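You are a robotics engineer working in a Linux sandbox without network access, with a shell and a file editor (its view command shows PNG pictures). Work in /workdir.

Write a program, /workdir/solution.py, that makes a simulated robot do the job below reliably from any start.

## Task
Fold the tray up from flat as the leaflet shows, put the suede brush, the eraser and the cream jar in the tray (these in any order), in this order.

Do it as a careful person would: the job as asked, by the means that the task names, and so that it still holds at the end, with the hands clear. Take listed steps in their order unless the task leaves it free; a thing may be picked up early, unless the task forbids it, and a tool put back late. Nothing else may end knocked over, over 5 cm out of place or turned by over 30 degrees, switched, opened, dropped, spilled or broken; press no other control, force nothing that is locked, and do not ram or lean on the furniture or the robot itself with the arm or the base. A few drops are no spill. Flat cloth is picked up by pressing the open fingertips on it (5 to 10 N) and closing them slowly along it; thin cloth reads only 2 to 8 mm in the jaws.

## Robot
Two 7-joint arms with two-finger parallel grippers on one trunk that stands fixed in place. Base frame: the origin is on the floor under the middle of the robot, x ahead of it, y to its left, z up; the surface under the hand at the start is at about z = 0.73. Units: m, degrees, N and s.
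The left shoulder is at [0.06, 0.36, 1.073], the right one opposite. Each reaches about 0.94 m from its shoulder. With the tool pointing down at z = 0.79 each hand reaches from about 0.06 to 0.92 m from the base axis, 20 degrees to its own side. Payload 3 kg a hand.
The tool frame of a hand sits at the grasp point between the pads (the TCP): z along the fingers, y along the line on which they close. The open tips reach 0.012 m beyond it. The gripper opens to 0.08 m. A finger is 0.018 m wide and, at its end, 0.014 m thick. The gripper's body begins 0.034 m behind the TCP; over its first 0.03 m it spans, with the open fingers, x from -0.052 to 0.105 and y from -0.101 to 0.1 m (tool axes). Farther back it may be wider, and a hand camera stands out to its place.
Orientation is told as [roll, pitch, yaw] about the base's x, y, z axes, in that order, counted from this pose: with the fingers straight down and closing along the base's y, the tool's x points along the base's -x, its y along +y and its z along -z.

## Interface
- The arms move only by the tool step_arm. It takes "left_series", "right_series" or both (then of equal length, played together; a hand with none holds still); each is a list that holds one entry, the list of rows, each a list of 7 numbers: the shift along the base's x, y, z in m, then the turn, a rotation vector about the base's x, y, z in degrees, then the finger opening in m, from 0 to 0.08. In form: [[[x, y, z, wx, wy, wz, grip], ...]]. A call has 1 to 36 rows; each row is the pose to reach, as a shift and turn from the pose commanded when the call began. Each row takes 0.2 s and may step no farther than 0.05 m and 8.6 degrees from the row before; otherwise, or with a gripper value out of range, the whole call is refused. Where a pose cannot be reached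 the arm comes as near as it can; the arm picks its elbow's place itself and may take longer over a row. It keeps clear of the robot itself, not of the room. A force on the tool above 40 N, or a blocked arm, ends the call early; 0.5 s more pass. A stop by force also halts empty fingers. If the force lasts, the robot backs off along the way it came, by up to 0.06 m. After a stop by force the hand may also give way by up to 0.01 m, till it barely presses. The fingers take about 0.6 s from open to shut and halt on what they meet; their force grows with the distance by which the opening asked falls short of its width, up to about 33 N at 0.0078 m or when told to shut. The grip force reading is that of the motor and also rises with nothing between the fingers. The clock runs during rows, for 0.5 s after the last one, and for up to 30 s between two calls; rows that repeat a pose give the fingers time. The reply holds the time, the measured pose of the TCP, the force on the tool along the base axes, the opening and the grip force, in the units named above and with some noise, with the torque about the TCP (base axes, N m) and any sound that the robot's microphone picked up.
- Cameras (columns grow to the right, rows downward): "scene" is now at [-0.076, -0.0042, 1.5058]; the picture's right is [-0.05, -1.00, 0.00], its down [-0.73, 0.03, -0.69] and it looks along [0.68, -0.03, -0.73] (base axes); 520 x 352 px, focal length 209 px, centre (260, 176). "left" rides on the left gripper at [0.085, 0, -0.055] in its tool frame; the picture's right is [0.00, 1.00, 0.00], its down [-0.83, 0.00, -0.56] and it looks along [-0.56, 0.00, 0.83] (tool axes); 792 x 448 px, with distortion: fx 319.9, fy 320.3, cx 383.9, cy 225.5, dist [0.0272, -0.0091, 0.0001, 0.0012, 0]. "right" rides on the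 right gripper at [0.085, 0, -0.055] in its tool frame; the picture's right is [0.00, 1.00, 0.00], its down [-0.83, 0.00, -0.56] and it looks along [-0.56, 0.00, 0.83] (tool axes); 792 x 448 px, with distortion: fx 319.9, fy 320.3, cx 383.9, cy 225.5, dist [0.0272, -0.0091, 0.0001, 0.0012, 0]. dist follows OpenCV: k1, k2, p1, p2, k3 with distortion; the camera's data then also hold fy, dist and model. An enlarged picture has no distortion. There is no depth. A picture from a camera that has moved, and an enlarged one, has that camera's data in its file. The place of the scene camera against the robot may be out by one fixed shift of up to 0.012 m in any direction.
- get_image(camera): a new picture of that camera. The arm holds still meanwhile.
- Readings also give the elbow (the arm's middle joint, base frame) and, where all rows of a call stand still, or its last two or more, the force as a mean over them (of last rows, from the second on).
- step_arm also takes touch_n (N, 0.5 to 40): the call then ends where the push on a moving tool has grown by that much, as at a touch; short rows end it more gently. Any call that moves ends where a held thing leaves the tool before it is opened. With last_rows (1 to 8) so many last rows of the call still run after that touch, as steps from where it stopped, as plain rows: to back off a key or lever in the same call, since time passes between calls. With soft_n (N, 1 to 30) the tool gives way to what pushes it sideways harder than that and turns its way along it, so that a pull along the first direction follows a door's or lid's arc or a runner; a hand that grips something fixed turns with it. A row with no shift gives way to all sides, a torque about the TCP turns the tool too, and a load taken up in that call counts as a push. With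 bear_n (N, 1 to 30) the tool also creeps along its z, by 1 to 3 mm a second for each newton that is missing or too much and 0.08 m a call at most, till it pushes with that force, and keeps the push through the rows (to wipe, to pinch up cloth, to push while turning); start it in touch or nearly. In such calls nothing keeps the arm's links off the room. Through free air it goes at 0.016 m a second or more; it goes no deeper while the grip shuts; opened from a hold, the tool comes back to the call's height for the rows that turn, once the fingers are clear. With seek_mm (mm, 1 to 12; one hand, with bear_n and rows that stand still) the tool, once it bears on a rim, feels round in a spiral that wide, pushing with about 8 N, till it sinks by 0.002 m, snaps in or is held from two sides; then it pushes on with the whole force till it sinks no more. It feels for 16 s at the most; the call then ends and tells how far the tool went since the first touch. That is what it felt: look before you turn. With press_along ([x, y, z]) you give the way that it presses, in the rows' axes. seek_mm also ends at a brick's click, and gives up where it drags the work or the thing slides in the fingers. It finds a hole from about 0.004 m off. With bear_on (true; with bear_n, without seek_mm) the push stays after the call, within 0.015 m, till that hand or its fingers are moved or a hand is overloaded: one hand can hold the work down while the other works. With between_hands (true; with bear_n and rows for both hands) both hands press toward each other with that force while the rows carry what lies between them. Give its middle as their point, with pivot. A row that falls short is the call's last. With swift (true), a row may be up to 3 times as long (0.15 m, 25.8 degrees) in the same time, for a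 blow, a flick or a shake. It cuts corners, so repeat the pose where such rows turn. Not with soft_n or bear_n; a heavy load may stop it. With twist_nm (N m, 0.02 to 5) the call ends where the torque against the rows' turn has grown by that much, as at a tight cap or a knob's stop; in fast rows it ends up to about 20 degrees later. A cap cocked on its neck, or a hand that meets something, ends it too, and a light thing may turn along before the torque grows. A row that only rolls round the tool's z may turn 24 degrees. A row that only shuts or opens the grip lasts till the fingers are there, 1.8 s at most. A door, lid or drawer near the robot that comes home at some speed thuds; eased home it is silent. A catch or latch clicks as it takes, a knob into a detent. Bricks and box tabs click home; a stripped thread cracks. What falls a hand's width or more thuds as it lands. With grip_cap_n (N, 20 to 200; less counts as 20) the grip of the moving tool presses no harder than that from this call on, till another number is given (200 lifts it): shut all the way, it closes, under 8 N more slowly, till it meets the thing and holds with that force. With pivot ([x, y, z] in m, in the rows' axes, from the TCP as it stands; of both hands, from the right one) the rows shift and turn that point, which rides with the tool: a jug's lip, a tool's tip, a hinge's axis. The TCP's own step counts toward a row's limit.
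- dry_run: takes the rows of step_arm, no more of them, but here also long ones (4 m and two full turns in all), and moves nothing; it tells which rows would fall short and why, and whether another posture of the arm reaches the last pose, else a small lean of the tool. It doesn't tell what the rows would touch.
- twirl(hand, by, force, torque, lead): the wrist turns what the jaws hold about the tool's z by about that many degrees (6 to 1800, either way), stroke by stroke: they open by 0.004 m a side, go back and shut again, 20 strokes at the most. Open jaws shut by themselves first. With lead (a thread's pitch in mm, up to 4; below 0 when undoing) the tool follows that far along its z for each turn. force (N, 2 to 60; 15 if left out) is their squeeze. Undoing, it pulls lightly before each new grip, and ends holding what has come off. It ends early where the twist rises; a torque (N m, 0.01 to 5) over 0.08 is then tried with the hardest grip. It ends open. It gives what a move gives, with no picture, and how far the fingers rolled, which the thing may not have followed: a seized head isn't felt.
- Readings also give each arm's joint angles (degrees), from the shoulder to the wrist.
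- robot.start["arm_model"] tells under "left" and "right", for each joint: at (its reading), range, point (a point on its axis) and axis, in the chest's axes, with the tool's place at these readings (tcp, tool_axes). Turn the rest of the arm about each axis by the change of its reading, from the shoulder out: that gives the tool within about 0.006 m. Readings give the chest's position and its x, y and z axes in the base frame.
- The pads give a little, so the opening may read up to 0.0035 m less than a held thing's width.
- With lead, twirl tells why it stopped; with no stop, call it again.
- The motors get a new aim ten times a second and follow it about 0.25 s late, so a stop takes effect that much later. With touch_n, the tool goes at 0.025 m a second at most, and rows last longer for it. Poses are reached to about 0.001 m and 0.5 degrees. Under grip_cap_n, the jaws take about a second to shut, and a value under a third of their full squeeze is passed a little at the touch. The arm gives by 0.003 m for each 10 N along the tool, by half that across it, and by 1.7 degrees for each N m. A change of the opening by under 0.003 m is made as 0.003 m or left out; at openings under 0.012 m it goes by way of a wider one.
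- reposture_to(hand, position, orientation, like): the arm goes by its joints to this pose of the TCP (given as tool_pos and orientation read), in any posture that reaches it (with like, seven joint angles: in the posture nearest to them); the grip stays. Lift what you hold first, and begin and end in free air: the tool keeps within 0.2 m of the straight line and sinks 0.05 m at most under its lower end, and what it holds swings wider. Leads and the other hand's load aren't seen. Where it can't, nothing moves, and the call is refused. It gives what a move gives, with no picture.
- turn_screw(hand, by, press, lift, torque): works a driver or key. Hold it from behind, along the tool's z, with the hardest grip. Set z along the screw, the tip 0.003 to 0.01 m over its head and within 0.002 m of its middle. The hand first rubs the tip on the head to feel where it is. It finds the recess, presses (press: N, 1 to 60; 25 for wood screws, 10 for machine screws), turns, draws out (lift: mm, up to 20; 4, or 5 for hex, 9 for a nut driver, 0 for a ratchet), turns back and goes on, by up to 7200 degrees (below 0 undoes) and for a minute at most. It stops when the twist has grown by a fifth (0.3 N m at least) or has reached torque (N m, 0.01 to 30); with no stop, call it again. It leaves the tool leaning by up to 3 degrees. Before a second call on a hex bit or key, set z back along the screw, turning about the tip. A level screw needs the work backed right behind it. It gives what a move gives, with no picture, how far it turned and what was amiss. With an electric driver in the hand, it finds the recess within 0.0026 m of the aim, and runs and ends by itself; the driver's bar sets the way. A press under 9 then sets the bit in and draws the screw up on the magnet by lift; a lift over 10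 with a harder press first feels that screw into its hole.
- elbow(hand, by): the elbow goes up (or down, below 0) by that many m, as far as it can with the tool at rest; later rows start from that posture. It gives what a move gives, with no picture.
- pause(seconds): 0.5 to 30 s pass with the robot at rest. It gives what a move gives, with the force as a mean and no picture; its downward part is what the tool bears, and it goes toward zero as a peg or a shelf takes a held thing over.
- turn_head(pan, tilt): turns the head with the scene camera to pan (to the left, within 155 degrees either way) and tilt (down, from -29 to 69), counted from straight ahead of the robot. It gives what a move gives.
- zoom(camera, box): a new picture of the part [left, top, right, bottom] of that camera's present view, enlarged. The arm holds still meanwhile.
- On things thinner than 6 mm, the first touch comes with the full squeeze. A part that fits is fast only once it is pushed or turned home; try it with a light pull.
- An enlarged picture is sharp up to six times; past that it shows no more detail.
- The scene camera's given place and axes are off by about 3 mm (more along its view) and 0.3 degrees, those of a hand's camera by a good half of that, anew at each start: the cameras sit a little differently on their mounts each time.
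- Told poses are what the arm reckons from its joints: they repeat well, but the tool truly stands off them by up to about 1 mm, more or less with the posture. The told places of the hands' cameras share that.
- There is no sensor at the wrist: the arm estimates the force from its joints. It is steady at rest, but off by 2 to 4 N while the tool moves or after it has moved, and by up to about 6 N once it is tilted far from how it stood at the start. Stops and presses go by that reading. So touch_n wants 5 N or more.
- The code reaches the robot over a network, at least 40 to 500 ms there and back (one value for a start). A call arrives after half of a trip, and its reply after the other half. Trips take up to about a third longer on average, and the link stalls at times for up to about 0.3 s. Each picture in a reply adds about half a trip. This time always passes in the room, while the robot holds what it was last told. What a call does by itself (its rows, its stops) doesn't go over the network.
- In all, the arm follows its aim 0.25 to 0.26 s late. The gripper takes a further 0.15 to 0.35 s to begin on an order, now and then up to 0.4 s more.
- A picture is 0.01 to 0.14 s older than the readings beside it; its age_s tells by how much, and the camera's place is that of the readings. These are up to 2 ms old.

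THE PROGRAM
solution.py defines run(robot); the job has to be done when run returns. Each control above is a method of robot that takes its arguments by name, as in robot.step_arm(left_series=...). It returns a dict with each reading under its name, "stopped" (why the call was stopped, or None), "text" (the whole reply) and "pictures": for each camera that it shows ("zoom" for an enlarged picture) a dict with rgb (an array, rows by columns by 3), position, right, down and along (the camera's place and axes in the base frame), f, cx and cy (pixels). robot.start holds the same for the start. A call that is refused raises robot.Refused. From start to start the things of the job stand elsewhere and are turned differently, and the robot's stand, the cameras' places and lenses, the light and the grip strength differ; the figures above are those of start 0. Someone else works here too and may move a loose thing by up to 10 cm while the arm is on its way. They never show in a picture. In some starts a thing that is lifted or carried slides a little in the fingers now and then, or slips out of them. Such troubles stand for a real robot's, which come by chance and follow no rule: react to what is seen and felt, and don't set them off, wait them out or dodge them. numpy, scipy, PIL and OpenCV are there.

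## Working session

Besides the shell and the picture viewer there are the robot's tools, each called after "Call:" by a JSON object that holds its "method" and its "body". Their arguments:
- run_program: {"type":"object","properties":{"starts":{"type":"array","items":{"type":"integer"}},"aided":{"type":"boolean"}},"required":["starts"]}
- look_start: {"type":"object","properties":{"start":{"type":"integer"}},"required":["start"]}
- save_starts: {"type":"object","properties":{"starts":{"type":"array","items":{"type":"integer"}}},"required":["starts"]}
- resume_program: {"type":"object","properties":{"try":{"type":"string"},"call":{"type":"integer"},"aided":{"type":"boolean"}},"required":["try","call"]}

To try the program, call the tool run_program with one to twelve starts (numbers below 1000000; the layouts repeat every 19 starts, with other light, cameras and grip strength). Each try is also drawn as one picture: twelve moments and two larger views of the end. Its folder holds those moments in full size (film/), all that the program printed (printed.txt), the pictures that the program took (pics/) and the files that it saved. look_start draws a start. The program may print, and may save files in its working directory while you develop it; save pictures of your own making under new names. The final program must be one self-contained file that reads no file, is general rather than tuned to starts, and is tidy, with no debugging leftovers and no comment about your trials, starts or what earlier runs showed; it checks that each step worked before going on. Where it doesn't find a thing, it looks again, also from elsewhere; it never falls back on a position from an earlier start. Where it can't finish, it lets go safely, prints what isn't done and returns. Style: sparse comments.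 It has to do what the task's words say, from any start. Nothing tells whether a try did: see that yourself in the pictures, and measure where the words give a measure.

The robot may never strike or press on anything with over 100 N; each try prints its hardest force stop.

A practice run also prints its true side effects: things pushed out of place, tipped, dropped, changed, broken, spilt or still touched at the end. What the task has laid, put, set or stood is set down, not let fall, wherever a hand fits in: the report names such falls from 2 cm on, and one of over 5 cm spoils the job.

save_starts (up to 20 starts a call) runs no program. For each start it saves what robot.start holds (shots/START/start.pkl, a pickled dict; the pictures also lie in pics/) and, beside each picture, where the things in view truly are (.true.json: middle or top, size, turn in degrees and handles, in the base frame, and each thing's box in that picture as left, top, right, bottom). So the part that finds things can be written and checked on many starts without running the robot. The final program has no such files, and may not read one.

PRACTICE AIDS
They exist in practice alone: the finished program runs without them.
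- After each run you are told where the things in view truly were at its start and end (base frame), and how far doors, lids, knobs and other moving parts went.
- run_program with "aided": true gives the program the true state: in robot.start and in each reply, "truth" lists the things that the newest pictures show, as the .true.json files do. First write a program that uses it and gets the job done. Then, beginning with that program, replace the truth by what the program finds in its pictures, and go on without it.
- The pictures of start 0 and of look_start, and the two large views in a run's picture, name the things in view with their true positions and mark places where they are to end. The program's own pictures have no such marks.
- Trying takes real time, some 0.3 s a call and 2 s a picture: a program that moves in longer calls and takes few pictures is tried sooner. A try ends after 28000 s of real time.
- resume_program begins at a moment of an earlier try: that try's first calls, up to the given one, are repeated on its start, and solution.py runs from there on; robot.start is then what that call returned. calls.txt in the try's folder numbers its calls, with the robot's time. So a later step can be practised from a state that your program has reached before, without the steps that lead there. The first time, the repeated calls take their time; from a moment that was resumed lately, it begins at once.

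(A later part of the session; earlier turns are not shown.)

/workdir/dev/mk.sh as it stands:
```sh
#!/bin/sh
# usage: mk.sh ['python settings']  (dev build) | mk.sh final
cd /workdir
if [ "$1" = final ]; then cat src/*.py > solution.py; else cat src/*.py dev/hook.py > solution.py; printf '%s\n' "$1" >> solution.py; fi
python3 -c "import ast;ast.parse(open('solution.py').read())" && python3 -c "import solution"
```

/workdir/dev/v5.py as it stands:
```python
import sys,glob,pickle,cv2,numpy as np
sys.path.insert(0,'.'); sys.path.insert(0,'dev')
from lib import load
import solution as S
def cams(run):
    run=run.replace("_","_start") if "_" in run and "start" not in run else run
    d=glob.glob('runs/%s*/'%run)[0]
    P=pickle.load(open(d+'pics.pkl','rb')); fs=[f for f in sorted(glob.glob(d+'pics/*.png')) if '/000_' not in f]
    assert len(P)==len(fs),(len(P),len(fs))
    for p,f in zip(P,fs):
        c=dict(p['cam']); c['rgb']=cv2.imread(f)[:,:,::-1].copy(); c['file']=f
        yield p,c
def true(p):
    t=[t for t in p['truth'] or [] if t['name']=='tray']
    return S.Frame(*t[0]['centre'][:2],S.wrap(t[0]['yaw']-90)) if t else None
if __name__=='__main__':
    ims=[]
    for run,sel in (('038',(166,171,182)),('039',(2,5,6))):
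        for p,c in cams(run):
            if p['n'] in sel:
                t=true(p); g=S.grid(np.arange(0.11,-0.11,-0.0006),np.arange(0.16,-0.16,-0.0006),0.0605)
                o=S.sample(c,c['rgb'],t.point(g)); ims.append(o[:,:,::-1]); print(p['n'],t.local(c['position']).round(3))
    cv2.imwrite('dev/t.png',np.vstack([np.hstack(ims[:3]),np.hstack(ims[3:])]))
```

```bash
cd /workdir && cat src/c_room.py src/d_arms.py src/e_poses.py
```

```text
def hand_points(pose):
    """Points on the outside of a hand and its wrist."""
    points = [(x, side * (pose.grip / 2 + thick), z) for x in (-PAD / 2, 0, PAD / 2) for side in (-1, 1)
              for thick, z in ((0, TIP), (FINGER, TIP), (0.021, -0.015), (0.027, -0.024))]
    points += [(x, y, z) for x in (-0.03, 0.03) for y in (-0.1, -0.05, 0, 0.05, 0.1) for z in (-0.034, -0.11)]
    points += [(0.105, 0, -0.047), (0.105, 0, -0.09), (-0.052, 0, -0.044)]
    points += [(x, y, z) for x in (-0.05, 0.05) for y in (-0.05, 0.05) for z in (-0.2, -0.3)]
    return pose.p + np.array(points) @ pose.R.T


def wrist(pose):
    return pose.p - 0.21 * pose.R[:, 2]


def stretch(hand, wrists):
    """How far wrist places lie outside the ring in which the arm works easily."""
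    r = np.linalg.norm(np.atleast_2d(wrists)[:, :2] - SHOULDER[hand], axis=1)
    return max(0.0, r.max() - 0.74, 0.34 - r.min())


def outline(half_w, y0, y1):
    return grid(steps(-half_w, half_w, 0.02), steps(y0, y1, 0.02), 0.0).reshape(-1, 3)


def footprint(name, frame):
    """Points round the foot of a thing."""
    item = ITEMS[name]
    if name == 'cream jar':
        return frame.point([(item.width / 2 * cosd(a), item.width / 2 * sind(a), CARD) for a in steps(0, 360, 20)])
    return frame.point(outline(item.length / 2, -item.width / 2, item.width / 2))


def gap(points, frame, half, top):
    """How far points stay from a box that stands on the table."""
    p = frame.local(points)
    return np.maximum(np.max(abs(p[:, :2]) - half, axis=1), p[:, 2] - top).min()


def gap_to_items(points, seen):
    return min([gap(points, frame, np.array(ITEMS[name][:2]) / 2, base + ITEMS[name].height)
                for name, (frame, base) in seen.items()], default=1.0)


def awkward(hand, pose):
    """A cost for a pose near the end of the arm's reach or of its wrist's turn."""
    x, y = wrist(pose)[:2] - SHOULDER[hand]
    twist = abs(heading(pose.R) - np.degrees(np.arctan2(y, x)))
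    return 10 * max(0.0, stretch(hand, wrist(pose)) - 0.02) ** 2 + 0.002 * max(0.0, twist - 135) + 2e-6 * twist


class Room:
    """The table's near edge and how high things stand on the table."""
    CELL = 0.004
    XS, YS = np.arange(0.2, 1.1, CELL), np.arange(-0.7, 0.9, CELL)

    def __init__(self, pictures):
        cells = grid(self.XS, self.YS, TABLE)
        views = [sample(cam, cv2.GaussianBlur(cam['rgb'].astype(np.float32), (0, 0), 1), cells) for cam in pictures]
        wood, bright = np.zeros(cells.shape[:2], bool), np.zeros(cells.shape[:2], np.uint8)
        for rgb in views:
            warm = warmth(rgb)
            if np.mean(warm > 0.12) < 0.02:
                continue
            brown = cv2.morphologyEx(np.uint8(warm > 0.55 * np.median(warm[warm > 0.12])), cv2.MORPH_OPEN, disc(5))
            labels, _ = ndimage.label(brown)
            brown = (brown > 0) & (np.bincount(labels.ravel())[labels] * self.CELL ** 2 > 0.02)
            wood |= brown
            bright |= rgb[..., 2] > 1.4 * np.median(rgb[..., 2][warm > 0.12])
        self.edge = self.near_edge(wood)
        blocked = ~wood & (self.edge.local(cells)[..., 0] > 0.02)
        blocked = cv2.morphologyEx(np.uint8(blocked), cv2.MORPH_OPEN, disc(3))
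        paper = cv2.morphologyEx(cv2.morphologyEx(bright, cv2.MORPH_CLOSE, disc(5)) & blocked, cv2.MORPH_OPEN, disc(9))
        behind = np.cumsum(np.maximum.accumulate(paper, 0), 0) * self.CELL
        # The leaflet leans back; anything else is taken to be as high as the things on the board.
        self.leaflet = np.minimum(2 * behind, 0.3) * blocked
        self.height = np.maximum(self.leaflet, 0.055 * blocked)

    def near_edge(self, wood):
        deep = ndimage.binary_opening(wood, np.ones((12, 1)))
        columns = deep.any(0)
        if columns.sum() * self.CELL < 0.5:
            raise Trouble('the table is not in view')
        x, y = self.XS[deep.argmax(0)][columns] - self.CELL / 2, self.YS[columns]
        lines = [(x0, slope) for slope in steps(-0.3, 0.3, 0.01) for x0 in np.unique(np.round(x - slope * y, 3))]
        x0, slope = max(lines, key=lambda v: np.sum(abs(x - v[0] - v[1] * y) < self.CELL))
        on = abs(x - x0 - slope * y) < 1.5 * self.CELL
        if on.sum() * self.CELL < 0.35:
            raise Trouble("the table's edge is not in view")
        slope, x0 = np.polyfit(y[on], x[on], 1)
        return Frame(x0, 0.0, -np.degrees(np.arctan(slope)))

    def crowding(self, height, margin=0.03):
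        """A function that tells how deep points lie in things, or how near they come to them."""
        size = 2 * int(margin / 2 / self.CELL) + 1
        soft = cv2.blur(cv2.dilate(height.astype(np.float32), disc(size)), (size, size))
        hard = cv2.dilate(height.astype(np.float32), disc(3))

        def depth(points):
            i = np.clip((points[:, 0] - self.XS[0]) / self.CELL, 0, len(self.XS) - 1).astype(int)
            j = np.clip((points[:, 1] - self.YS[0]) / self.CELL, 0, len(self.YS) - 1).astype(int)
            z = np.maximum(points[:, 2] - TABLE, 0)
            return max(0.0, (soft[i, j] - z).max()) / 4 + max(0.0, (hard[i, j] - z).max())
        return depth

    def spot(self, now, depths, yaws, shape, poses):
        """The best place for the tray to work on it with the given poses of each hand."""
        depth = self.crowding(self.height)
        points = np.vstack([shape] + [hand_points(pose) for hand in poses for pose in poses[hand]])
        wrists = {hand: np.array([wrist(pose) for pose in poses[hand]]) for hand in poses}

        def cost(frame):
            far = sum(stretch(hand, frame.point(wrists[hand])) ** 2 for hand in wrists)
            return depth(frame.point(points)) + 10 * far + 0.01 * now.off(frame)

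        frames = [Frame(*self.edge.point((x, y, 0))[:2], self.edge.yaw + yaw)
                  for x in depths for y in steps(-0.2, 0.5, 0.02) for yaw in yaws]
        return min(frames, key=cost)

    def way(self, now, goal, shape):
        """Frames on a free way to goal. Card under two fingers turns only while it slides, so a turn wants a long way."""
        depth = self.crowding(self.height, 0.02)
        turn = goal.yaw - now.yaw
        ways = []
        for x, y in ((0.5, 0.5), (1, 0), (1, 1), (0, 1)):
            for aside in steps(-0.12, 0.12, 0.02):
                via = now.toward(goal, (x, y, 0)).moved(dy=aside)
                first, second = (np.linalg.norm(via.origin - end.origin) for end in (now, goal))
                via = via.moved(turn=turn * first / (first + second + 1e-6))
                frames = [a.toward(b, t) for a, b in ((now, via), (via, goal)) for t in steps(0.1, 1, 0.1)]
                cost = np.mean([depth(frame.point(shape)) for frame in frames])
                ways.append((cost + 0.02 * abs(first + second - 0.009 * abs(turn)), [via, goal]))
        return min(ways, key=lambda way: way[0])[1]


def fill(start, way, step, turn):
    """The poses of way with so many between them that no row is longer than step and turn."""
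    rows = []
    for pose in way:
        spin = rotvec(pose.R @ start.R.T)
        count = int(np.ceil(max(np.linalg.norm(pose.p - start.p) / step, np.linalg.norm(spin) / turn, 0.5) - 1e-6))
        for t in np.arange(1, count + 1) / count:
            rows.append(Pose(start.p + t * (pose.p - start.p), rot(t * spin) @ start.R,
                             start.grip + t * (pose.grip - start.grip)))
        start = pose
    return rows


class Arms:
    """Moves the hands through poses in the base frame and keeps what the robot last told."""

    def __init__(self, robot):
        self.robot = robot
        self.reading = robot.start if 'left_tool_pos' in robot.start else robot.pause(seconds=0.5)
        self.aim = {hand: self.pose(hand) for hand in SHOULDER}
        self.camera_shift = {hand: np.zeros(3) for hand in SHOULDER}
        self.clicks = 0

    def pose(self, hand):
        R = Rotation.from_euler('xyz', self.reading[hand + '_orientation'], degrees=True).as_matrix() @ DOWN
        return Pose(np.array(self.reading[hand + '_tool_pos']), R, self.reading[hand + '_gripper_width'])

    def push(self, hand):
        return self.reading[hand + '_wrist_force'][2]

    def picture(self, hand):
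        cam = dict(self.robot.get_image(camera=hand)['pictures'][hand])
        cam['position'] = cam['position'] + self.pose(hand).R @ self.camera_shift[hand]
        return cam

    def note(self, reply):
        self.reading = reply
        self.clicks += sum(sounds.count('click') for sounds in re.findall('heard:.*', reply['text']))

    def wait(self, seconds):
        self.note(self.robot.pause(seconds=seconds))

    def sync(self, hand):
        self.aim[hand] = self.pose(hand)._replace(grip=self.aim[hand].grip)

    def row(self, hand, pose):
        aim = self.aim[hand]
        return [float(v) for v in (*(pose.p - aim.p), *rotvec(pose.R @ aim.R.T), np.clip(pose.grip, 0, OPEN))]

    def move(self, ways, step=0.04, turn=8.0, holding=False, leeway=0.012, **options):
        while any(ways.values()):
            rows = {hand: fill(self.aim[hand], way, step, turn) for hand, way in ways.items() if way}
            count = min(36, max(map(len, rows.values())))
            sent = {hand: (way + way[-1:] * count)[:count] for hand, way in rows.items()}
            series = {hand + '_series': [[self.row(hand, pose) for pose in way]] for hand, way in sent.items()}
            self.note(self.robot.step_arm(**series, **options))
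            stopped, short = self.reading['stopped'], 'out of reach' in self.reading['text']
            if stopped:
                count = min(count, max(1, int((re.findall(r'row (\d+)', stopped) or [count])[0]) - 1))
            for hand, way in sent.items():
                self.aim[hand] = way[count - 1]
                if stopped or short or 'bear_n' in options:
                    self.sync(hand)
            if stopped and (holding or 'held thing left' not in stopped):
                raise Trouble(stopped)
            if short and any(np.linalg.norm(way[-1].p - self.aim[hand].p) > leeway for hand, way in sent.items()):
                raise Trouble('a pose is out of reach')
            ways = {hand: way[count:] for hand, way in rows.items()}

    def lower(self, hand, pose, **options):
        """Goes to pose or to the first touch; returns how far above pose the hand has stopped."""
        try:
            self.move({hand: [pose]}, step=0.004, touch_n=8, **options)
        except Trouble as trouble:
            if 'as was asked' not in str(trouble):
                raise
        return self.pose(hand).p[2] - pose.p[2]

    def grip(self, hand, opening, **options):
        self.move({hand: [self.aim[hand]._replace(grip=opening)] * 2}, **options)

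    def press(self, hand, force, **options):
        for tries_left in (2, 1, 0):
            try:
                return self.move({hand: [self.aim[hand]] * 5}, bear_n=force, press_along=[0, 0, -1], **options)
            except Trouble:
                if not tries_left:
                    raise

    def rise(self, hand, z):
        """Straight up out of any contact; a press has left the commanded pose below the measured one."""
        top = level(self.aim[hand], max(TABLE + z, self.aim[hand].p[2] + 0.03))
        self.move({hand: [shift(self.aim[hand], 0.012 * Z), top, top]})
        self.sync(hand)


def drag_pose(z):
    """Two fingers on the left end flap, a panel small enough to be turned by them."""
    return touch((0.012, HALF_L + END / 2, z), tool(Y), OPEN)


def floor_pose(sx, x, z):
    """Two fingers on the card, at the other end from the hand that folds long wall sx."""
    return touch((x, -sx * 0.0625, z), tool(-X, 12 if sx > 0 else -6), OPEN)


def hook_pose(sx, angle):
    """The outer finger under long wall sx: at first with the ledge of its pad, then with its tip."""
    R = tool(sx * Y, 18, sx * X, np.clip(90 - angle, 0, 25))
    r, along = (0.052, LEDGE) if angle <= 65 else (np.interp(angle, [65, 75, 90, 150], [0.035, 0.047, 0.046, 0.038]), 0.011)
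    under = np.array([sx * sind(angle), 0, -cosd(angle)]) * CARD / 2
    grip = np.interp(angle, [92, 130], [OPEN, 0.058])
    return touch(wall_point(sx, angle, r, sx * 0.085) + under, R, grip, (0, finger(R, sx * X) * grip / 2, along))


def pinch_pose(sy, z=0.036, grip=0.0):
    """The near wall between the fingers, at the other end from sy."""
    return touch((-HALF_W, -sy * 0.06, z), tool(-sy * Y, 15), grip)


def ear_pose(sx, sy, angle, gap=0.0):
    """The inner finger on an ear; once that is inside the tray, the outer finger backs the long wall."""
    R = tool(sy * Y, 12)
    along = np.array([-sx * sind(angle), sy * cosd(angle), 0])
    normal = np.array([sx * cosd(angle), sy * sind(angle), 0])
    p = np.array([sx * HALF_W, sy * EAR_Y, 0.036]) + (0.052 if angle <= 90 else 0.0375) * along + (CARD / 2 + gap) * normal
    if angle <= 90:
        grip, back = np.interp(angle, [-20, 50], [0.02, 0.07]), FINGER
    else:
        grip, back = HALF_W + CARD / 2 - abs(p[0]) + np.interp(angle, [105, 130], [0.012, 0.001]), 0
    return touch(p, R, grip, (-PAD / 2, -finger(R, sx * X) * (grip / 2 + back), 0.011))


def flap_point(sy, angle, r):
    """A point on the outside of the inner wall when the end flap is bent by angle in all, and the normal there."""
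    def along(a):
        return np.array([0, sy * cosd(a), sind(a)])

    outer = np.interp(angle, [0, 20, 65, 110, 150], [0, 10, 40, 66, 90])
    strip = outer + min(angle - outer - 5 * (angle > 20), 95)
    p = np.array([0, sy * HALF_L, CARD / 2]) + END * along(outer) + STRIP * along(strip) + r * along(angle)
    return p + CARD / 2 * along(angle - 90), along(angle - 90)


def tip_on(p, normal, R, grip, side):
    return touch(p + normal * FINGER / 2 * abs(normal @ R[:, 1]), R, grip, (0, side * (grip + FINGER) / 2, TIP))


def curl_pose(sy, angle):
    """The outer finger under the end flap."""
    R = tool(-X, 0, sy * Y, np.interp(angle, [110, 170], [25, 12]))
    side, grip = finger(R, sy * Y), np.interp(angle, [100, 170], [0.07, 0.02])
    if angle <= 65:
        return touch(flap_point(sy, angle, 0.0505)[0], R, grip, (0, side * grip / 2, LEDGE))
    return tip_on(*flap_point(sy, angle, np.interp(angle, [65, 90, 150], [0.033, 0.04, 0.043])), R, grip, side)


def roll_pose(sy, angle):
    """The inner finger rolls the flap over while the outer one comes to back the end wall."""
    roll = np.interp(angle, [190, 238], [20, -12])
    R = tool(-X, 0, sy * Y, roll)
    side, (p, normal) = -finger(R, sy * Y), flap_point(sy, angle, 0.044)
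    inner = sy * (tip_on(p, normal, R, 0, side).p + TIP * R[:, 2])[1]
    room = HALF_L + CARD / 2 + np.interp(angle, [170, 200], [0.02, 0.0]) - inner
    grip = 0.065 if angle < 170 else min(0.065, room / cosd(roll) + PAD * max(0, -sind(roll)))
    return tip_on(p, normal, R, grip, side)


def squeeze_pose(sy, grip):
    """Both end walls between the fingers; the hand rights itself as it shuts, which lifts the tabs over the floor."""
    R = tool(-X, 0, sy * Y, np.interp(grip, [0.01, 0.013, 0.021, 0.025, 0.029], [0, -2, -8, -11, -12]))
    return touch((0, sy * (HALF_L + CARD / 2), 0.045), R, grip, (0, finger(R, sy * Y) * max(grip, 0.01) / 2, LEDGE))


def palm_pose(sy, z):
    return touch((0, sy * 0.109, z), tool(-X), 0.03)


def view_pose(y, turn=0.0, height=0.25):
    """A look from above the tray's point y, with the hand turned about it."""
    pose, spin = eye((-0.05, 0, height + 0.0005 * abs(turn)), -15 - abs(turn) / 5), rot(turn * Z)
    return Pose(y * Y + spin @ pose.p, spin @ pose.R, OPEN)
```

```bash
cd /workdir && cat src/g_job.py src/h_run.py
```

```text
def across(start, goal):
    """A straight way on which the wrist turns through the middle of its range."""
    turns = heading(start.R), heading(goal.R)
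    middle = Pose((start.p + goal.p) / 2, rot(np.mean(turns) * Z) @ DOWN, goal.grip)
    return [middle, goal] if np.ptp(turns) > 150 else [goal]


class Job:
    """The steps of the job. Each one looks first, so it can be begun again after trouble."""

    def __init__(self, robot):
        self.arms = Arms(robot)
        self.room = self.tray = self.holder = self.wood = self.load = None
        self.seen, self.checked = {}, False
        self.walls, self.tucked, self.closed = self.shape = Shape({1: 0.0, -1: 0.0}, set(), set())

    def go(self, hand, *poses, **options):
        self.arms.move({hand: [self.tray.place(pose) for pose in poses]}, **options)

    def parked(self, hand, beside=None):
        side, y = SIDE[hand], (self.tray.origin if beside is None else beside)[1]
        return touch((0.47, side * max(side * y + 0.32, 0.0), TABLE + 0.25), tool(-X), OPEN)

    def travel(self, leeway=0.012, **goals):
        """Up out of the way first, then straight to poses in the base frame."""
        ways = {}
        for hand, goal in goals.items():
            aim = self.arms.aim[hand]
            high = level(aim, max(aim.p[2], TABLE + 0.14))
            ways[hand] = [high, *across(high, level(goal, max(goal.p[2], TABLE + 0.12))), goal]
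        self.arms.move(ways, leeway=leeway)

    def let_go(self):
        """Both hands free and clear of the work, the one that holds the tray last."""
        if self.load:
            self.arms.sync('right')
            now = self.arms.aim['right']
            if self.arms.pose('right').grip > 0.01:
                self.arms.move({'right': across(now, level(self.load, now.p[2]))}, step=0.03)
                self.arms.lower('right', self.load)
            self.release()
        for hand in sorted(SHOULDER, key=lambda name: name == self.holder):
            self.arms.sync(hand)
            if self.arms.aim[hand].p[2] < TABLE + 0.13:
                if self.arms.aim[hand].grip < 0.035:
                    self.arms.grip(hand, 0.035)
                self.arms.rise(hand, 0.15)
        self.holder = None

    def survey(self):
        for x in (0.56, 0.48, 0.62):
            pictures = []
            for pitch in (-5, -34):
                self.travel(**{hand: eye((x, side * 0.22, TABLE + 0.42), pitch) for hand, side in SIDE.items()})
                pictures += [self.arms.picture(hand) for hand in SHOULDER]
            try:
                self.room = Room(pictures)
            except Trouble:
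                continue
            finds = [find_tray(cam, Frame(0.6, cam['position'][1]), self.shape, 0.3, 90) for cam in pictures]
            self.tray, evidence = max(finds, key=lambda find: find[1])
            if evidence > 0.05:
                self.wood = table_colour(pictures[1])
                return
        raise Trouble('the table or the tray is not in view')

    def view(self, hand, aside=0.09, height=0.25):
        """A pose for a look at the tray, with the hand turned as far as its reach and the other hand ask for."""
        side = SIDE[hand]
        poses = [self.tray.place(view_pose(side * aside, side * turn, height)) for turn in steps(30 * bool(self.holder), 75, 15)]
        return min(poses, key=lambda pose: stretch(hand, wrist(pose)))

    def look(self, hand, **others):
        """Finds the tray anew from above and returns the picture."""
        usual = (0.09 if len(self.closed) < 2 or self.holder else 0.03, 0.25, 0.12, 21)
        for view in (usual, (0.09, 0.34, 0.2, 45), usual, (0.16, 0.3, 0.2, 45), usual):
            aside, height, radius, turn = view
            self.travel(0.1, **{hand: self.view(hand, aside, height)}, **others)
            cam = self.arms.picture(hand)
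            frame, evidence = find_tray(cam, self.tray, self.shape, radius, turn)
            near = frame.off(self.tray) < 0.04
            if evidence > (0.02 if near else 0.04) * (1 + len(self.closed) / 2):
                self.tray = frame
                if near and view is usual:
                    return cam
        raise Trouble('the tray is not in view')

    def glance(self, hand, **changes):
        """Follows a small shift of the tray, from where the hand is."""
        frame, evidence = find_tray(self.arms.picture(hand), self.tray, self.shape._replace(**changes), 0.016, 9)
        if evidence > 0.025:
            self.tray = frame
        return evidence > 0.025

    def inspect(self, hand):
        """Looks with the other hand parked, and reads off the long walls' angles."""
        other = HANDS[-SIDE[hand]]
        cam = self.look(hand, **{other: self.parked(other)})
        for sx in self.walls:
            self.walls[sx] = best_angle(cam, self.tray, lambda angle: rim(sx, angle), steps(30, 120, 0.5)) or 0.0

    def bring_to_edge(self):
        """Drags the blank till its near wall overhangs the table."""
        blank = np.vstack([outline(HALF_W, -BLANK_L, BLANK_L), outline(HALF_W + WALL, -0.177, 0.177)])
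        poses = {hand: [hook_pose(sx, angle) for angle in (0, 150)] + [floor_pose(-sx, 0, 0.004)] for sx, hand in HANDS.items()}
        poses['left'].append(drag_pose(0.003))
        goal = self.room.spot(self.tray, [0.07], [0], blank, poses)
        for _ in range(7):
            x, y, _ = goal.local(self.tray.origin)
            if abs(x) < 0.011 and abs(y) < 0.02 and abs(goal.yaw - self.tray.yaw) < 4:
                return
            self.travel(left=self.tray.place(drag_pose(0.05)))
            if self.glance('left'):
                self.go('left', drag_pose(0.008))
                self.go('left', drag_pose(0.002), step=0.002)
                self.arms.press('left', 10)
                held = self.tray.relative(self.arms.aim['left'])
                way = self.room.way(self.tray, self.tray.toward(goal, 1.08), blank)
                self.arms.move({'left': [frame.place(held) for frame in way]},
                               step=0.004, turn=1.5, bear_n=10, press_along=[0, 0, -1])
                self.arms.rise('left', 0.05)
                self.tray = goal
            self.inspect('left')
        raise Trouble("the blank does not come to the table's edge")

    def calibrate(self, hand):
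        """A camera sits a little off its told place; two looks with the hand turned between them tell how far."""
        other, finds, turns = HANDS[-SIDE[hand]], [], []
        least = 0 if stretch(hand, wrist(self.tray.place(view_pose(0)))) < 0.03 else 30
        for turn in (least + 68, least):
            self.travel(0.1, **{hand: self.tray.place(view_pose(0, turn * SIDE[hand])), other: self.parked(other)})
            finds.append(find_tray(self.arms.picture(hand), self.tray, self.shape, 0.03, 6))
            turns.append(self.arms.pose(hand).R)
        (first, one), (second, two) = finds
        error = np.linalg.solve((turns[0] - turns[1])[:2, :2], (first.origin - second.origin)[:2])
        if min(one, two) < 0.04 or np.linalg.norm(error) > 0.01:
            raise Trouble('the tray has moved')
        self.arms.camera_shift[hand][:2] -= error

    def prepare(self):
        self.inspect('left')
        self.bring_to_edge()
        self.calibrate('right')
        self.calibrate('left')

    def hook_far_wall(self):
        """The right hand tips the blank over the table's edge, so that the left gets a finger under the far side."""
        ready = hook_pose(1, 0)
        far, *near = self.room.edge.local(self.tray.point([(0.13, 0.085, 0), (-0.12, -0.11, 0), (-0.12, -0.015, 0)]))[:, 0]
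        down = CARD + 0.036 * min(near) / far
        self.travel(left=self.tray.place(shift(ready, (0.02, 0, 0.06))), right=self.tray.place(floor_pose(1, -0.117, 0.03)))
        self.go('right', floor_pose(1, -0.117, 0.008))
        self.go('right', floor_pose(1, -0.117, down), step=0.003)
        self.go('left', shift(ready, (0.02, 0, 0.024)), shift(ready, (-0.002, 0, 0.024)), step=0.01)
        self.go('right', floor_pose(1, -0.117, 0.014), step=0.004)
        self.go('right', floor_pose(1, -0.11, 0.04), floor_pose(1, -0.005, 0.04))

    def bend_wall(self, sx, extra):
        hook, holder = HANDS[sx], HANDS[-sx]
        start = self.walls[sx] - 15 if self.walls[sx] > 35 else 0
        spot = -0.005 if sx > 0 else 0.003
        if start == 0 and sx > 0:
            self.hook_far_wall()
            start = 30
            ready = []
        else:
            ready = [shift(hook_pose(sx, start), (sx * out, 0, 0 if start else -0.006)) for out in (0.025, 0)]
            self.travel(**{hook: self.tray.place(shift(ready[0], 0.03 * Z)), holder: self.tray.place(floor_pose(sx, spot, 0.018))})
        self.go(holder, floor_pose(sx, spot, 0.003), step=0.003)
        self.arms.press(holder, 20, bear_on=True)
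        self.holder = holder
        self.go(hook, *ready, step=0.01)
        for a, b in ((start, 90), (92, 130)):
            self.go(hook, *[hook_pose(sx, angle) for angle in steps(a, b, 2)], step=0.008)
            self.glance(hook, walls={**self.walls, sx: 45})
        self.go(hook, *[hook_pose(sx, angle) for angle in steps(132, 150, 2)], step=0.008)
        for angle in steps(153, 174, 3):
            tip = self.arms.pose(hook)
            if (tip.p + TIP * tip.R[:, 2])[2] - TABLE < 0.0235 - extra or self.arms.push(hook) > 25:
                break
            self.go(hook, *[hook_pose(sx, angle)] * 2)
        # A crease keeps about six tenths of the bend that it was held at.
        self.arms.wait(7)
        self.go(hook, *[hook_pose(sx, angle) for angle in (135, 120, 105, 90, 80)], step=0.01)
        self.let_go()

    def long_wall(self, sx):
        self.inspect(HANDS[sx])
        for extra in (0, 0.002, 0.004, 0.004):
            if self.walls[sx] >= 85:
                return
            depth = self.room.edge.local(self.tray.point((0, -0.085, 0)))[0]
            if self.walls[sx] <= 35 and (sx > 0 or not 0.04 < depth < 0.095):
                self.bring_to_edge()
            self.bend_wall(sx, extra if self.walls[sx] > 35 else 0)
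            self.walls[sx] = 45
            self.inspect(HANDS[sx])
        if self.walls[sx] < 78:
            raise Trouble('a long wall does not stay up')

    def extent(self):
        return outline(HALF_W + 0.01, *[sy * (HALF_L if sy in self.closed else BLANK_L) for sy in (-1, 1)])

    def take(self, sy):
        """The hand at the other end from sy takes the near wall."""
        worker, holder = HANDS[sy], HANDS[-sy]
        if self.holder != holder:
            self.let_go()
            self.look(worker, **{holder: self.tray.place(pinch_pose(sy, 0.13, 0.05))})
            self.go(holder, pinch_pose(sy, 0.09, 0.05), pinch_pose(sy, grip=0.05), step=0.02)
            self.holder = holder
            self.arms.grip(holder, 0.0)

    def bring(self, sy, poses):
        """Carries the tray to where each hand has room for its poses."""
        worker, holder = HANDS[sy], HANDS[-sy]
        goal = self.room.spot(self.tray, steps(0.105, 0.225, 0.02), steps(-20, 20, 10), self.extent(), poses)
        if goal.off(self.tray) > 0.015:
            aside = view_pose(sy * 0.12, sy * 45)
            self.travel(0.1, **{worker: self.tray.place(aside)})
            self.arms.sync(holder)
            held = level(self.tray.relative(self.arms.aim[holder]), pinch_pose(sy).p[2])
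            frames = [self.tray.toward(goal, t) for t in steps(0, 1, 0.01 / goal.off(self.tray))]
            self.arms.move({holder: [frame.place(shift(held, 0.004 * Z)) for frame in frames] + [goal.place(held)],
                            worker: [frame.place(aside) for frame in frames]})
            self.tray = goal

    def hold(self, sy, poses):
        """Has the tray held down where the hand on side sy has room for poses; returns a picture of it."""
        worker, holder = HANDS[sy], HANDS[-sy]
        self.take(sy)
        self.bring(sy, {worker: poses + [view_pose(sy * 0.09, sy * 30), pinch_pose(-sy)], holder: [pinch_pose(sy)]})
        self.arms.press(holder, 8, bear_on=True)
        cam = self.look(worker)
        slip = abs(self.tray.local(self.arms.pose(holder).p) - pinch_pose(sy).p)
        if slip[0] > 0.008 or slip[1] > 0.015:
            raise Trouble('the tray has slipped')
        return cam

    def ears(self, sy):
        hand = HANDS[sy]
        cam = self.hold(sy, [ear_pose(sx, sy, angle, 0.012) for sx in (1, -1) for angle in (-35, 40, 90)])
        for attempt in range(4):
            angles = {sx: best_angle(cam, self.tray, lambda angle: ear_top(sx, sy, self.walls[sx], angle), steps(-60, 130, 1)) for sx in (1, -1)}
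            todo = [sx for sx, angle in angles.items() if angle is None or angle < 70]
            if not todo:
                self.walls.update({1: 90.0, -1: 90.0})
                self.tucked.add(sy)
                return
            if attempt == 3:
                raise Trouble('an ear does not stay in')
            for sx in todo:
                start = -40 if angles[sx] is None else min(angles[sx], -20)
                self.travel(**{hand: self.tray.place(ear_pose(sx, sy, start, 0.014))})
                sweep = [angle for angle in (-20, 0, 20, 40, 60, 75, 90) if angle > start]
                for angles_ in (sweep, (105, 120, 130), (140, 152, 152)):
                    self.go(hand, *[ear_pose(sx, sy, angle) for angle in angles_], step=0.01)
                self.arms.wait(8)
                self.go(hand, *[ear_pose(sx, sy, angle) for angle in (140, 130, 120, 105, 90, 75)], step=0.015)
            cam = self.look(hand)

    def hook_flap(self, sy):
        """The holding hand tilts the tray, so that the other gets a finger under the end flap."""
        hand, ready = HANDS[sy], curl_pose(sy, 0)
        self.travel(**{hand: self.tray.place(shift(ready, (0, sy * 0.02, 0.024)))})
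        held = self.tray.relative(self.arms.aim[self.holder])
        pivot, turn = -sy * HALF_L * Y, rot(7 * sy * X)
        self.go(self.holder, Pose(pivot + turn @ (held.p - pivot) + 0.003 * Z, turn @ held.R, 0.0), step=0.004, turn=1)
        self.go(hand, shift(ready, (0, -sy * 0.002, 0.024)), step=0.008)
        self.go(self.holder, shift(held, 0.002 * Z), step=0.004, turn=1)
        self.arms.press(self.holder, 8, bear_on=True)

    def end_wall(self, sy):
        hand = HANDS[sy]
        self.hold(sy, [shift(curl_pose(sy, 0), (0, sy * 0.02, 0.024)), curl_pose(sy, 170), squeeze_pose(sy, 0.029)])
        self.hook_flap(sy)
        self.go(hand, *[curl_pose(sy, angle) for angle in steps(20, 190, 5)], step=0.008)
        self.arms.wait(4)
        self.go(hand, *[curl_pose(sy, angle) for angle in steps(180, 90, 15)], step=0.02)
        self.look(hand)
        self.travel(**{hand: self.tray.place(shift(roll_pose(sy, 90), sy * 0.015 * Y))})
        self.go(hand, *[roll_pose(sy, angle) for angle in steps(90, 238, 2.5)], step=0.008)
        self.arms.clicks = 0
        for _ in range(3):
            for grip in (0.029, 0.025, 0.021, 0.017, 0.013, 0.01, 0.007):
                self.go(hand, *[squeeze_pose(sy, grip)] * 2)
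            for down in (0.003, 0.006, 0.009, 0.012, 0.014):
                self.go(hand, *[shift(squeeze_pose(sy, 0.007), -down * Z)] * 2)
                if self.arms.clicks >= 2 or self.arms.push(hand) > 25:
                    break
            if self.arms.clicks:
                break
            self.arms.grip(hand, 0.025)
        self.arms.grip(hand, 0.03)
        if self.arms.clicks:
            for z in (0.018, 0.014, 0.011, 0.008, 0.005):
                self.go(hand, *[palm_pose(sy, z)] * 2, step=0.002)
                if self.arms.push(hand) > 24:
                    break
        self.arms.rise(hand, 0.14)
        if self.arms.clicks < 2:
            raise Trouble('the tabs did not click home')
        self.closed.add(sy)

    def fetch_tray(self):
        """Brings the tray to where the right hand can fill it."""
        poses = [touch((x, 0.04, 0.09), DOWN, OPEN) for x in (-0.04, 0.05)]
        if self.holder or stretch('right', [wrist(self.tray.place(pose)) for pose in poses]) > 0.06:
            self.take(1)
            self.bring(1, {'right': poses + [pinch_pose(1)]})
            self.let_go()
            self.checked = False

    def note_items(self, cam):
        """Looks for all the things in a picture of the right hand's camera; returns the names of those found."""
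        colour, leaflet = colours(cam) - self.wood, self.room.crowding(self.room.leaflet, 0.01)

        def allowed(p):
            return self.room.edge.local(p)[0] > 0 and leaflet(p[None]) < 0.03

        finds = {name: find_item(cam, colour, name, allowed) for name in ITEMS}
        finds = {name: find for name, find in finds.items() if find}
        self.seen.update(finds)
        return set(finds)

    def in_tray(self, name):
        return name in self.seen and np.all(abs(self.tray.local(footprint(name, self.seen[name].frame))[:, :2]) < INSIDE + 0.004)

    def look_down(self, p, height):
        """Takes a picture from as nearly straight above p as the right arm can."""
        leaflet = self.room.crowding(self.room.leaflet)
        inward = np.append(SHOULDER['right'] - p[:2], 0) / np.linalg.norm(SHOULDER['right'] - p[:2])
        views = [(back, Frame(*(p + back * inward)[:2], turn).place(eye(height * Z, -28)))
                 for back in (0, 0.03, 0.06, 0.1) for turn in steps(-120, 120, 30)]
        _, pose = min(views, key=lambda view: 0.03 * view[0] + awkward('right', view[1]) + leaflet(hand_points(view[1])))
        self.travel(0.1, right=pose, left=self.parked('left', np.maximum(p, self.tray.origin)))
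        return self.note_items(self.arms.picture('right'))

    def seek(self, name):
        """Finds a thing and looks at it from straight above."""
        places = [(0.66, -0.22), (0.62, 0.0), (0.6, -0.42), (0.8, -0.25), (0.5, -0.15), (0.6, 0.25)]
        for _ in range(12):
            if name in self.seen:
                was = self.seen.pop(name).frame.origin
                if name in self.look_down(was, 0.25) and np.linalg.norm(self.seen[name].frame.origin - was) < 0.03:
                    return self.seen[name]
            elif places:
                self.look_down(np.array([*places.pop(0), TABLE]), 0.38)
        raise Trouble('the %s is not in view' % name)

    def choose_grasp(self, name):
        """The best grasp on a thing, in its own frame and as if it stood on the table."""
        item, (frame, base) = ITEMS[name], self.seen[name]
        others = {other: sighting for other, sighting in self.seen.items() if other != name}
        leaflet = self.room.crowding(self.room.leaflet)
        turns = steps(0, 345, 15) if name == 'cream jar' else (0, 180)
        reach = (item.length - item.width) / 2

        def cost(grasp):
            pose = frame.place(shift(grasp, base * Z))
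            points = hand_points(pose)
            room = min(gap_to_items(points, others), gap(points, self.tray, INSIDE + 0.01, RIM))
            plain = 0.05 * np.linalg.norm((grasp.p + TIP * grasp.R[:, 2])[:2]) + 0.02 * np.linalg.norm(grasp.R[:2, 2])
            return max(0.0, 0.006 - room) + leaflet(points) + awkward('right', pose) + plain

        grasps = [touch((x, 0, item.hold), rot(turn * Z) @ tool(-X, pitch), item.width + spare)
                  for x in np.unique(np.linspace(-reach, reach, 7)) for turn in turns for pitch in (0, -8, 8, -16, 16)
                  for spare in (0.026, 0.014)]
        return min(grasps, key=cost)

    def choose_slot(self, name, grasp):
        """The hand's pose, in the tray's frame, that sets a thing down clear of the walls and of the others."""
        item = ITEMS[name]
        others = {other: sighting for other, sighting in self.seen.items() if other != name and self.in_tray(other)}
        along = (grasp.p + TIP * grasp.R[:, 2])[0] * np.sign(-grasp.R[0, 0])
        upright = touch((along, 0, RIM - 0.044), DOWN, item.width + 0.008)
        x0, y0, turn0 = item.slot

        def cost(slot):
            frame = Frame(*self.tray.point((*slot[:2], 0))[:2], self.tray.yaw + slot[2])
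            pose, foot = frame.place(upright), footprint(name, frame)
            points = hand_points(pose)
            low = self.tray.local(points[points[:, 2] < TABLE + RIM])
            room = min(gap_to_items(np.vstack([points, foot]), others), (INSIDE - abs(low[:, :2])).min(),
                       (INSIDE - abs(self.tray.local(foot)[:, :2])).min() - 0.008)
            usual = 0.02 * np.hypot(slot[0] - x0, slot[1] - y0) + 0.001 * abs(sind(slot[2] - turn0))
            return max(0.0, 0.004 - room) + usual + awkward('right', pose)

        x, y, turn = min([(x0 + dx, y0 + dy, turn) for dx in steps(-0.07, 0.07, 0.005) for dy in steps(-0.12, 0.12, 0.005)
                          for turn in (0, 90, -90) if abs(x0 + dx) < 0.04 and abs(y0 + dy) < 0.07], key=cost)
        return shift(Frame(x, y, turn).place(upright), -TABLE * Z)

    def release(self):
        self.load = None
        self.arms.sync('right')
        self.arms.grip('right', min(OPEN, self.arms.pose('right').grip + 0.011))
        self.arms.rise('right', 0.12)

    def pick(self, name):
        item = ITEMS[name]
        for _ in range(3):
            frame, base = self.seek(name)
            grasp = self.choose_grasp(name)
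            pose = frame.place(shift(grasp, base * Z))
            self.travel(right=shift(pose, 0.07 * Z))
            seen = dict(self.seen)
            if name in self.note_items(self.arms.picture('right')) and \
                    np.linalg.norm(self.seen[name].frame.origin - frame.origin) < 0.015:
                self.seen = seen
                break
        else:
            raise Trouble('the %s does not stay where it was seen' % name)
        self.arms.move({'right': [shift(pose, 0.045 * Z)]})
        if self.arms.lower('right', pose) > item.height - item.hold - 0.005:
            raise Trouble('the fingers have met something on the way to the %s' % name)
        self.arms.grip('right', 0.0, grip_cap_n=25)
        self.load = pose._replace(grip=0.0)
        if not 0.6 * item.width < self.arms.pose('right').grip < item.width + 0.008:
            raise Trouble('the %s is not between the fingers' % name)
        return grasp

    def carry(self, slot):
        """Sets the load into its slot; where the tray seems to have moved, the left hand looks for it first."""
        start, sure = self.arms.aim['right'], False
        for _ in range(3):
            over = self.tray.place(level(slot, start.p[2] - TABLE))
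            self.arms.move({'right': across(start, over)}, step=0.03, holding=True)
            if sure or find_tray(self.arms.picture('right'), self.tray, self.shape, 0.1, 15)[0].off(self.tray) < 0.011:
                if self.arms.lower('right', self.tray.place(slot), holding=True) < 0.02:
                    return
                self.arms.move({'right': [over]}, holding=True)
            self.arms.move({'right': across(over, start)}, step=0.03, holding=True)
            was = self.tray
            self.look('left')
            self.travel(left=self.parked('left'))
            sure = self.tray.off(was) < 0.011
        raise Trouble('the way into the tray is not free')

    def put(self, name):
        if not self.checked:
            self.check()
        if self.in_tray(name):
            return
        self.fetch_tray()
        self.checked = False
        item, grasp = ITEMS[name], self.pick(name)
        slot = self.choose_slot(name, grasp)._replace(grip=0.0)
        del self.seen[name]
        dip = item.length / 2 * np.linalg.norm(grasp.R[:2, 2])
        lifted = level(self.arms.aim['right'], TABLE + RIM + 0.02 + item.hold + TIP + dip)
        self.arms.move({'right': [lifted]}, step=0.02, holding=True)
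        self.carry(slot)
        self.release()
        self.check()
        if not self.in_tray(name):
            raise Trouble('the %s is not in the tray' % name)

    def check(self):
        """Looks at the tray and at what lies in it."""
        self.let_go()
        self.seen = {name: sighting for name, sighting in self.seen.items() if not self.in_tray(name)}
        cam = self.look('right', left=self.parked('left'))
        self.note_items(cam)
        self.checked = True


def attempt(job, step, *args, tries=4):
    """Does a step, with fresh starts after trouble; returns the last trouble if it does not work."""
    for _ in range(tries):
        try:
            step(*args)
            return None
        except (Trouble, job.arms.robot.Refused) as trouble:
            reason = str(trouble)
        for _ in range(3):
            try:
                job.let_go()
                break
            except (Trouble, job.arms.robot.Refused):
                continue
    return reason


def run(robot):
    job = Job(robot)
    plan = [('finding the tray', job.survey), ('laying it ready', job.prepare),
            ('the far long wall', job.long_wall, 1), ('the near long wall', job.long_wall, -1),
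            ('the left ears', job.ears, 1), ('the right ears', job.ears, -1),
            ('the right end wall', job.end_wall, -1), ('the left end wall', job.end_wall, 1),
            ('setting it ready', job.fetch_tray)]
    for n, (_, step, *args) in enumerate(plan):
        reason = attempt(job, step, *args)
        if reason:
            print('Not done: %s, and filling the tray (%s).' % (', '.join(name for name, *_ in plan[n:]), reason))
            return
    reasons = {}
    for name in list(ITEMS) * 3:
        reasons[name] = attempt(job, job.put, name, tries=2)
    for name in ITEMS:
        if not job.in_tray(name):
            print('Not done: the %s is not in the tray (%s).' % (name, reasons[name]))
```

```bash
cd /workdir && cat dev/hook.py; cat dev/sum.sh; cat dev/sh2.py; tail -5 solution.py; ls runs | tail -5
```

```text
# ---- dev overlay ----
import pickle as _pk, traceback as _tb, time as _time
_S = dict(n=0, T={}, job=None, pics=[], t=0, verbose=0)
def log(*a):
    with open('log.txt', 'a') as f: print(*a, file=f)
def _true():
    t = _S['T'].get('tray')
    return Frame(*t['centre'][:2], wrap(t['yaw'] - 90)) if t else None
def _angles():
    T = _S['T']; t = T.get('tray')
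    if not t: return ''
    swap = {'l': 'r', 'r': 'l', 'f': 'b', 'b': 'f'} if sind(t['yaw']) > 0 else {}
    out = {}
    for n, v in T.items():
        if 'now' in v and abs(v['now']) > 2.5:
            k = ''.join(swap.get(w[0], w[0]) if w in ('left', 'right', 'front', 'back') else w[0] for w in n.split()[1:])
            out[k] = v['now']
    return ' '.join('%s=%.0f' % kv for kv in sorted(out.items()))
class _Robot:
    def __init__(s, r):
        s.r = r; s.start = r.start; s.Refused = r.Refused; s.note(r.start)
    def note(s, r):
        for t in r.get('truth') or []: _S['T'][t['name']] = t
        _S['t'] = r.get('time', _S['t'])
    def __getattr__(s, name):
        def call(**kw):
            r = getattr(s.r, name)(**kw); _S['n'] += 1; s.note(r)
            if r.get('stopped'): log('  #%d STOP' % _S['n'], r['stopped'][:110])
            for l in r['text'].split('\n'):
                if 'out of reach' in l or 'heard' in l: log('  #%d' % _S['n'], l[:200])
            if name in ('get_image', 'zoom'):
                for c in r['pictures'].values():
                    c['n'] = _S['n']
                    _S['pics'].append(dict(n=_S['n'], cam={k: v for k, v in c.items() if k != 'rgb'}, truth=r.get('truth')))
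            return r
        return call
def _wrap(owner, name, after=None, before=None):
    f = getattr(owner, name) if not isinstance(owner, dict) else owner[name]
    def g(*a, **k):
        if before: before(*a, **k)
        r = f(*a, **k)
        if after: after(r, *a, **k)
        return r
    if isinstance(owner, dict): owner[name] = g
    else: setattr(owner, name, g)
def _fmt(f): return '(%.3f %.3f %.1f)' % (*f.origin[:2], f.yaw)
def _found(r, cam, near, shape, radius, turn):
    t = _true(); f, q = r
    if _S['pics']: _S['pics'][-1].update(near=(*near.origin[:2], near.yaw), walls=dict(shape.walls), closed=set(shape.closed), tucked=set(shape.tucked), radius=radius, turn=turn)
    err = ' err %s %.1f' % (np.round(t.local(f.origin)[:2] * 1000).astype(int), f.yaw - t.yaw) if t else ''
    log('  #%d find r%.2f %s q%.3f%s | %s' % (cam.get('n', 0), radius, _fmt(f), q, err, _angles()))
_wrap(globals(), 'find_tray', _found)
_fl = []
_wrap(globals(), 'flutes', lambda r, *a: _fl.append(r))
_wrap(globals(), 'best_angle', lambda r, *a: log('     angle', r, 'amp %.3f med %.3f' % (max(_fl), np.median(_fl))), lambda *a: _fl.clear())
_wrap(Room, 'spot', lambda r, s, *a: log('  spot', _fmt(r), 'edge', _fmt(s.edge)))
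def _moved(r, s, ways, *a, **k):
    if _S['verbose'] and _S['job'].tray:
        t = _true() or _S['job'].tray
        log('    #%d' % _S['n'], *['%s%s F%s w%.0f' % (h[0], np.round(t.local(s.pose(h).p + TIP * s.pose(h).R[:, 2]) * 1000).astype(int), np.round(s.reading[h + '_wrist_force']).astype(int), s.pose(h).grip * 1000) for h in ways], '|', _angles(), _fmt(t))
_wrap(Arms, 'move', _moved)
_wrap(Arms, 'wait', lambda r, s, t: log('    #%d dwelt' % _S['n'], _angles()))
_wrap(Job, '__init__', lambda r, s, *a: _S.update(job=s))
_wrap(Job, 'calibrate', lambda r, s, h: log('  calib', h, np.round(s.arms.camera_shift[h] * 1000, 1)))
def _item(r, cam, colour, name, allowed):
    t = _S['T'].get(name)
    if r:
        f = Frame(*t['centre'][:2], t['yaw']) if t else r.frame
        log('  #%d %s %s base %.2f err %s %.0f' % (cam.get('n', 0), name, _fmt(r.frame), r.base, np.round(f.local(r.frame.origin)[:2] * 1000).astype(int), wrap(r.frame.yaw - f.yaw)), t and (t['centre'][2], t.get('tilt')))
_wrap(globals(), 'find_item', _item)
_wrap(Job, 'choose_grasp', lambda r, s, n: log('  grasp', np.round(r.p, 3), 'heading %.0f' % heading(r.R), 'tilt %.0f' % np.degrees(np.arccos(-r.R[2, 2])), r.grip))
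_wrap(Job, 'choose_slot', lambda r, s, *a: log('  slot', np.round(r.p, 3), 'heading %.0f' % heading(r.R)))
def items_only(robot):
    job = Job(robot); job.walls.update({1: 90, -1: 90}); job.closed |= {1, -1}
    job.survey()
    log(attempt(job, job.fetch_tray))
    for name in ITEMS: log(attempt(job, job.put, name))
class _Done(Exception): pass
def _step(name):
    f = getattr(Job, name)
    def g(s, *a):
        log('#%d t=%.0f == %s %s' % (_S['n'], _S['t'], name, a))
        if (name, *a) == STOP_AT: raise _Done
        _S['verbose'] = name in VERBOSE
        try: return f(s, *a)
        except Exception as e:
            log('  #%d TROUBLE' % _S['n'], repr(e)[:160], '|', _angles())
            if STRICT: raise _Done
            raise
    setattr(Job, name, g)
for _n in ('survey', 'prepare', 'long_wall', 'ears', 'end_wall', 'fetch_tray', 'put', 'check'):
    if hasattr(Job, _n): _step(_n)
STOP_AT = None; VERBOSE = (); STRICT = False; MAIN = run
def run(robot):
    t0 = _time.process_time()
    try: MAIN(_Robot(robot))
    except _Done: pass
    except Exception: log(_tb.format_exc())
    log('#%d t=%.0f cpu=%.0f END' % (_S['n'], _S['t'], _time.process_time() - t0), _angles())
    _pk.dump(_S['pics'], open('pics.pkl', 'wb'))
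    if _S['job'] and _S['job'].room: np.save('height.npy', _S['job'].room.height.astype(np.float16))
# usage: sum.sh N  (summary of last N runs)
for d in $(ls -d runs/*/ | tail -${1:-1}); do echo "== $d"; grep -E "TROUBLE|STOP|reach|END|Error|error|spot|calib|heard" $d/log.txt | grep -v "as was asked" | cut -c1-${2:-170}; cat $d/printed.txt | head -5; done
import sys; sys.path.insert(0,'dev')
from v5 import *
cols=int(sys.argv[1]); w=int(sys.argv[2]); ims=[]
for a in sys.argv[3:]:
    run,ns=a.split(':'); ns=[int(n) for n in ns.split(',')]
    for p,c in cams(run):
        if p['n'] in ns:
            im=cv2.resize(c['rgb'][:,:,::-1],None,fx=w/792,fy=w/792,interpolation=cv2.INTER_AREA)
            cv2.putText(im,'%s #%d'%(run,p['n']),(3,14),0,0.45,(0,255,255),1); ims.append(im)
while len(ims)%cols: ims.append(ims[0]*0)
cv2.imwrite('dev/t.png',np.vstack([np.hstack(ims[i:i+cols]) for i in range(0,len(ims),cols)]))
    except Exception: log(_tb.format_exc())
    log('#%d t=%.0f cpu=%.0f END' % (_S['n'], _S['t'], _time.process_time() - t0), _angles())
    _pk.dump(_S['pics'], open('pics.pkl', 'wb'))
    if _S['job'] and _S['job'].room: np.save('height.npy', _S['job'].room.height.astype(np.float16))
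STRICT=True; VERBOSE=('end_wall','long_wall','ears','put','prepare')
039_start0
040_start0
041_start17
041_start3
041_start5
```

```bash
cd /workdir && sh dev/mk.sh "STRICT=False; VERBOSE=('end_wall','long_wall','ears','put','prepare','fetch_tray')"
```

```text
(no output)
```

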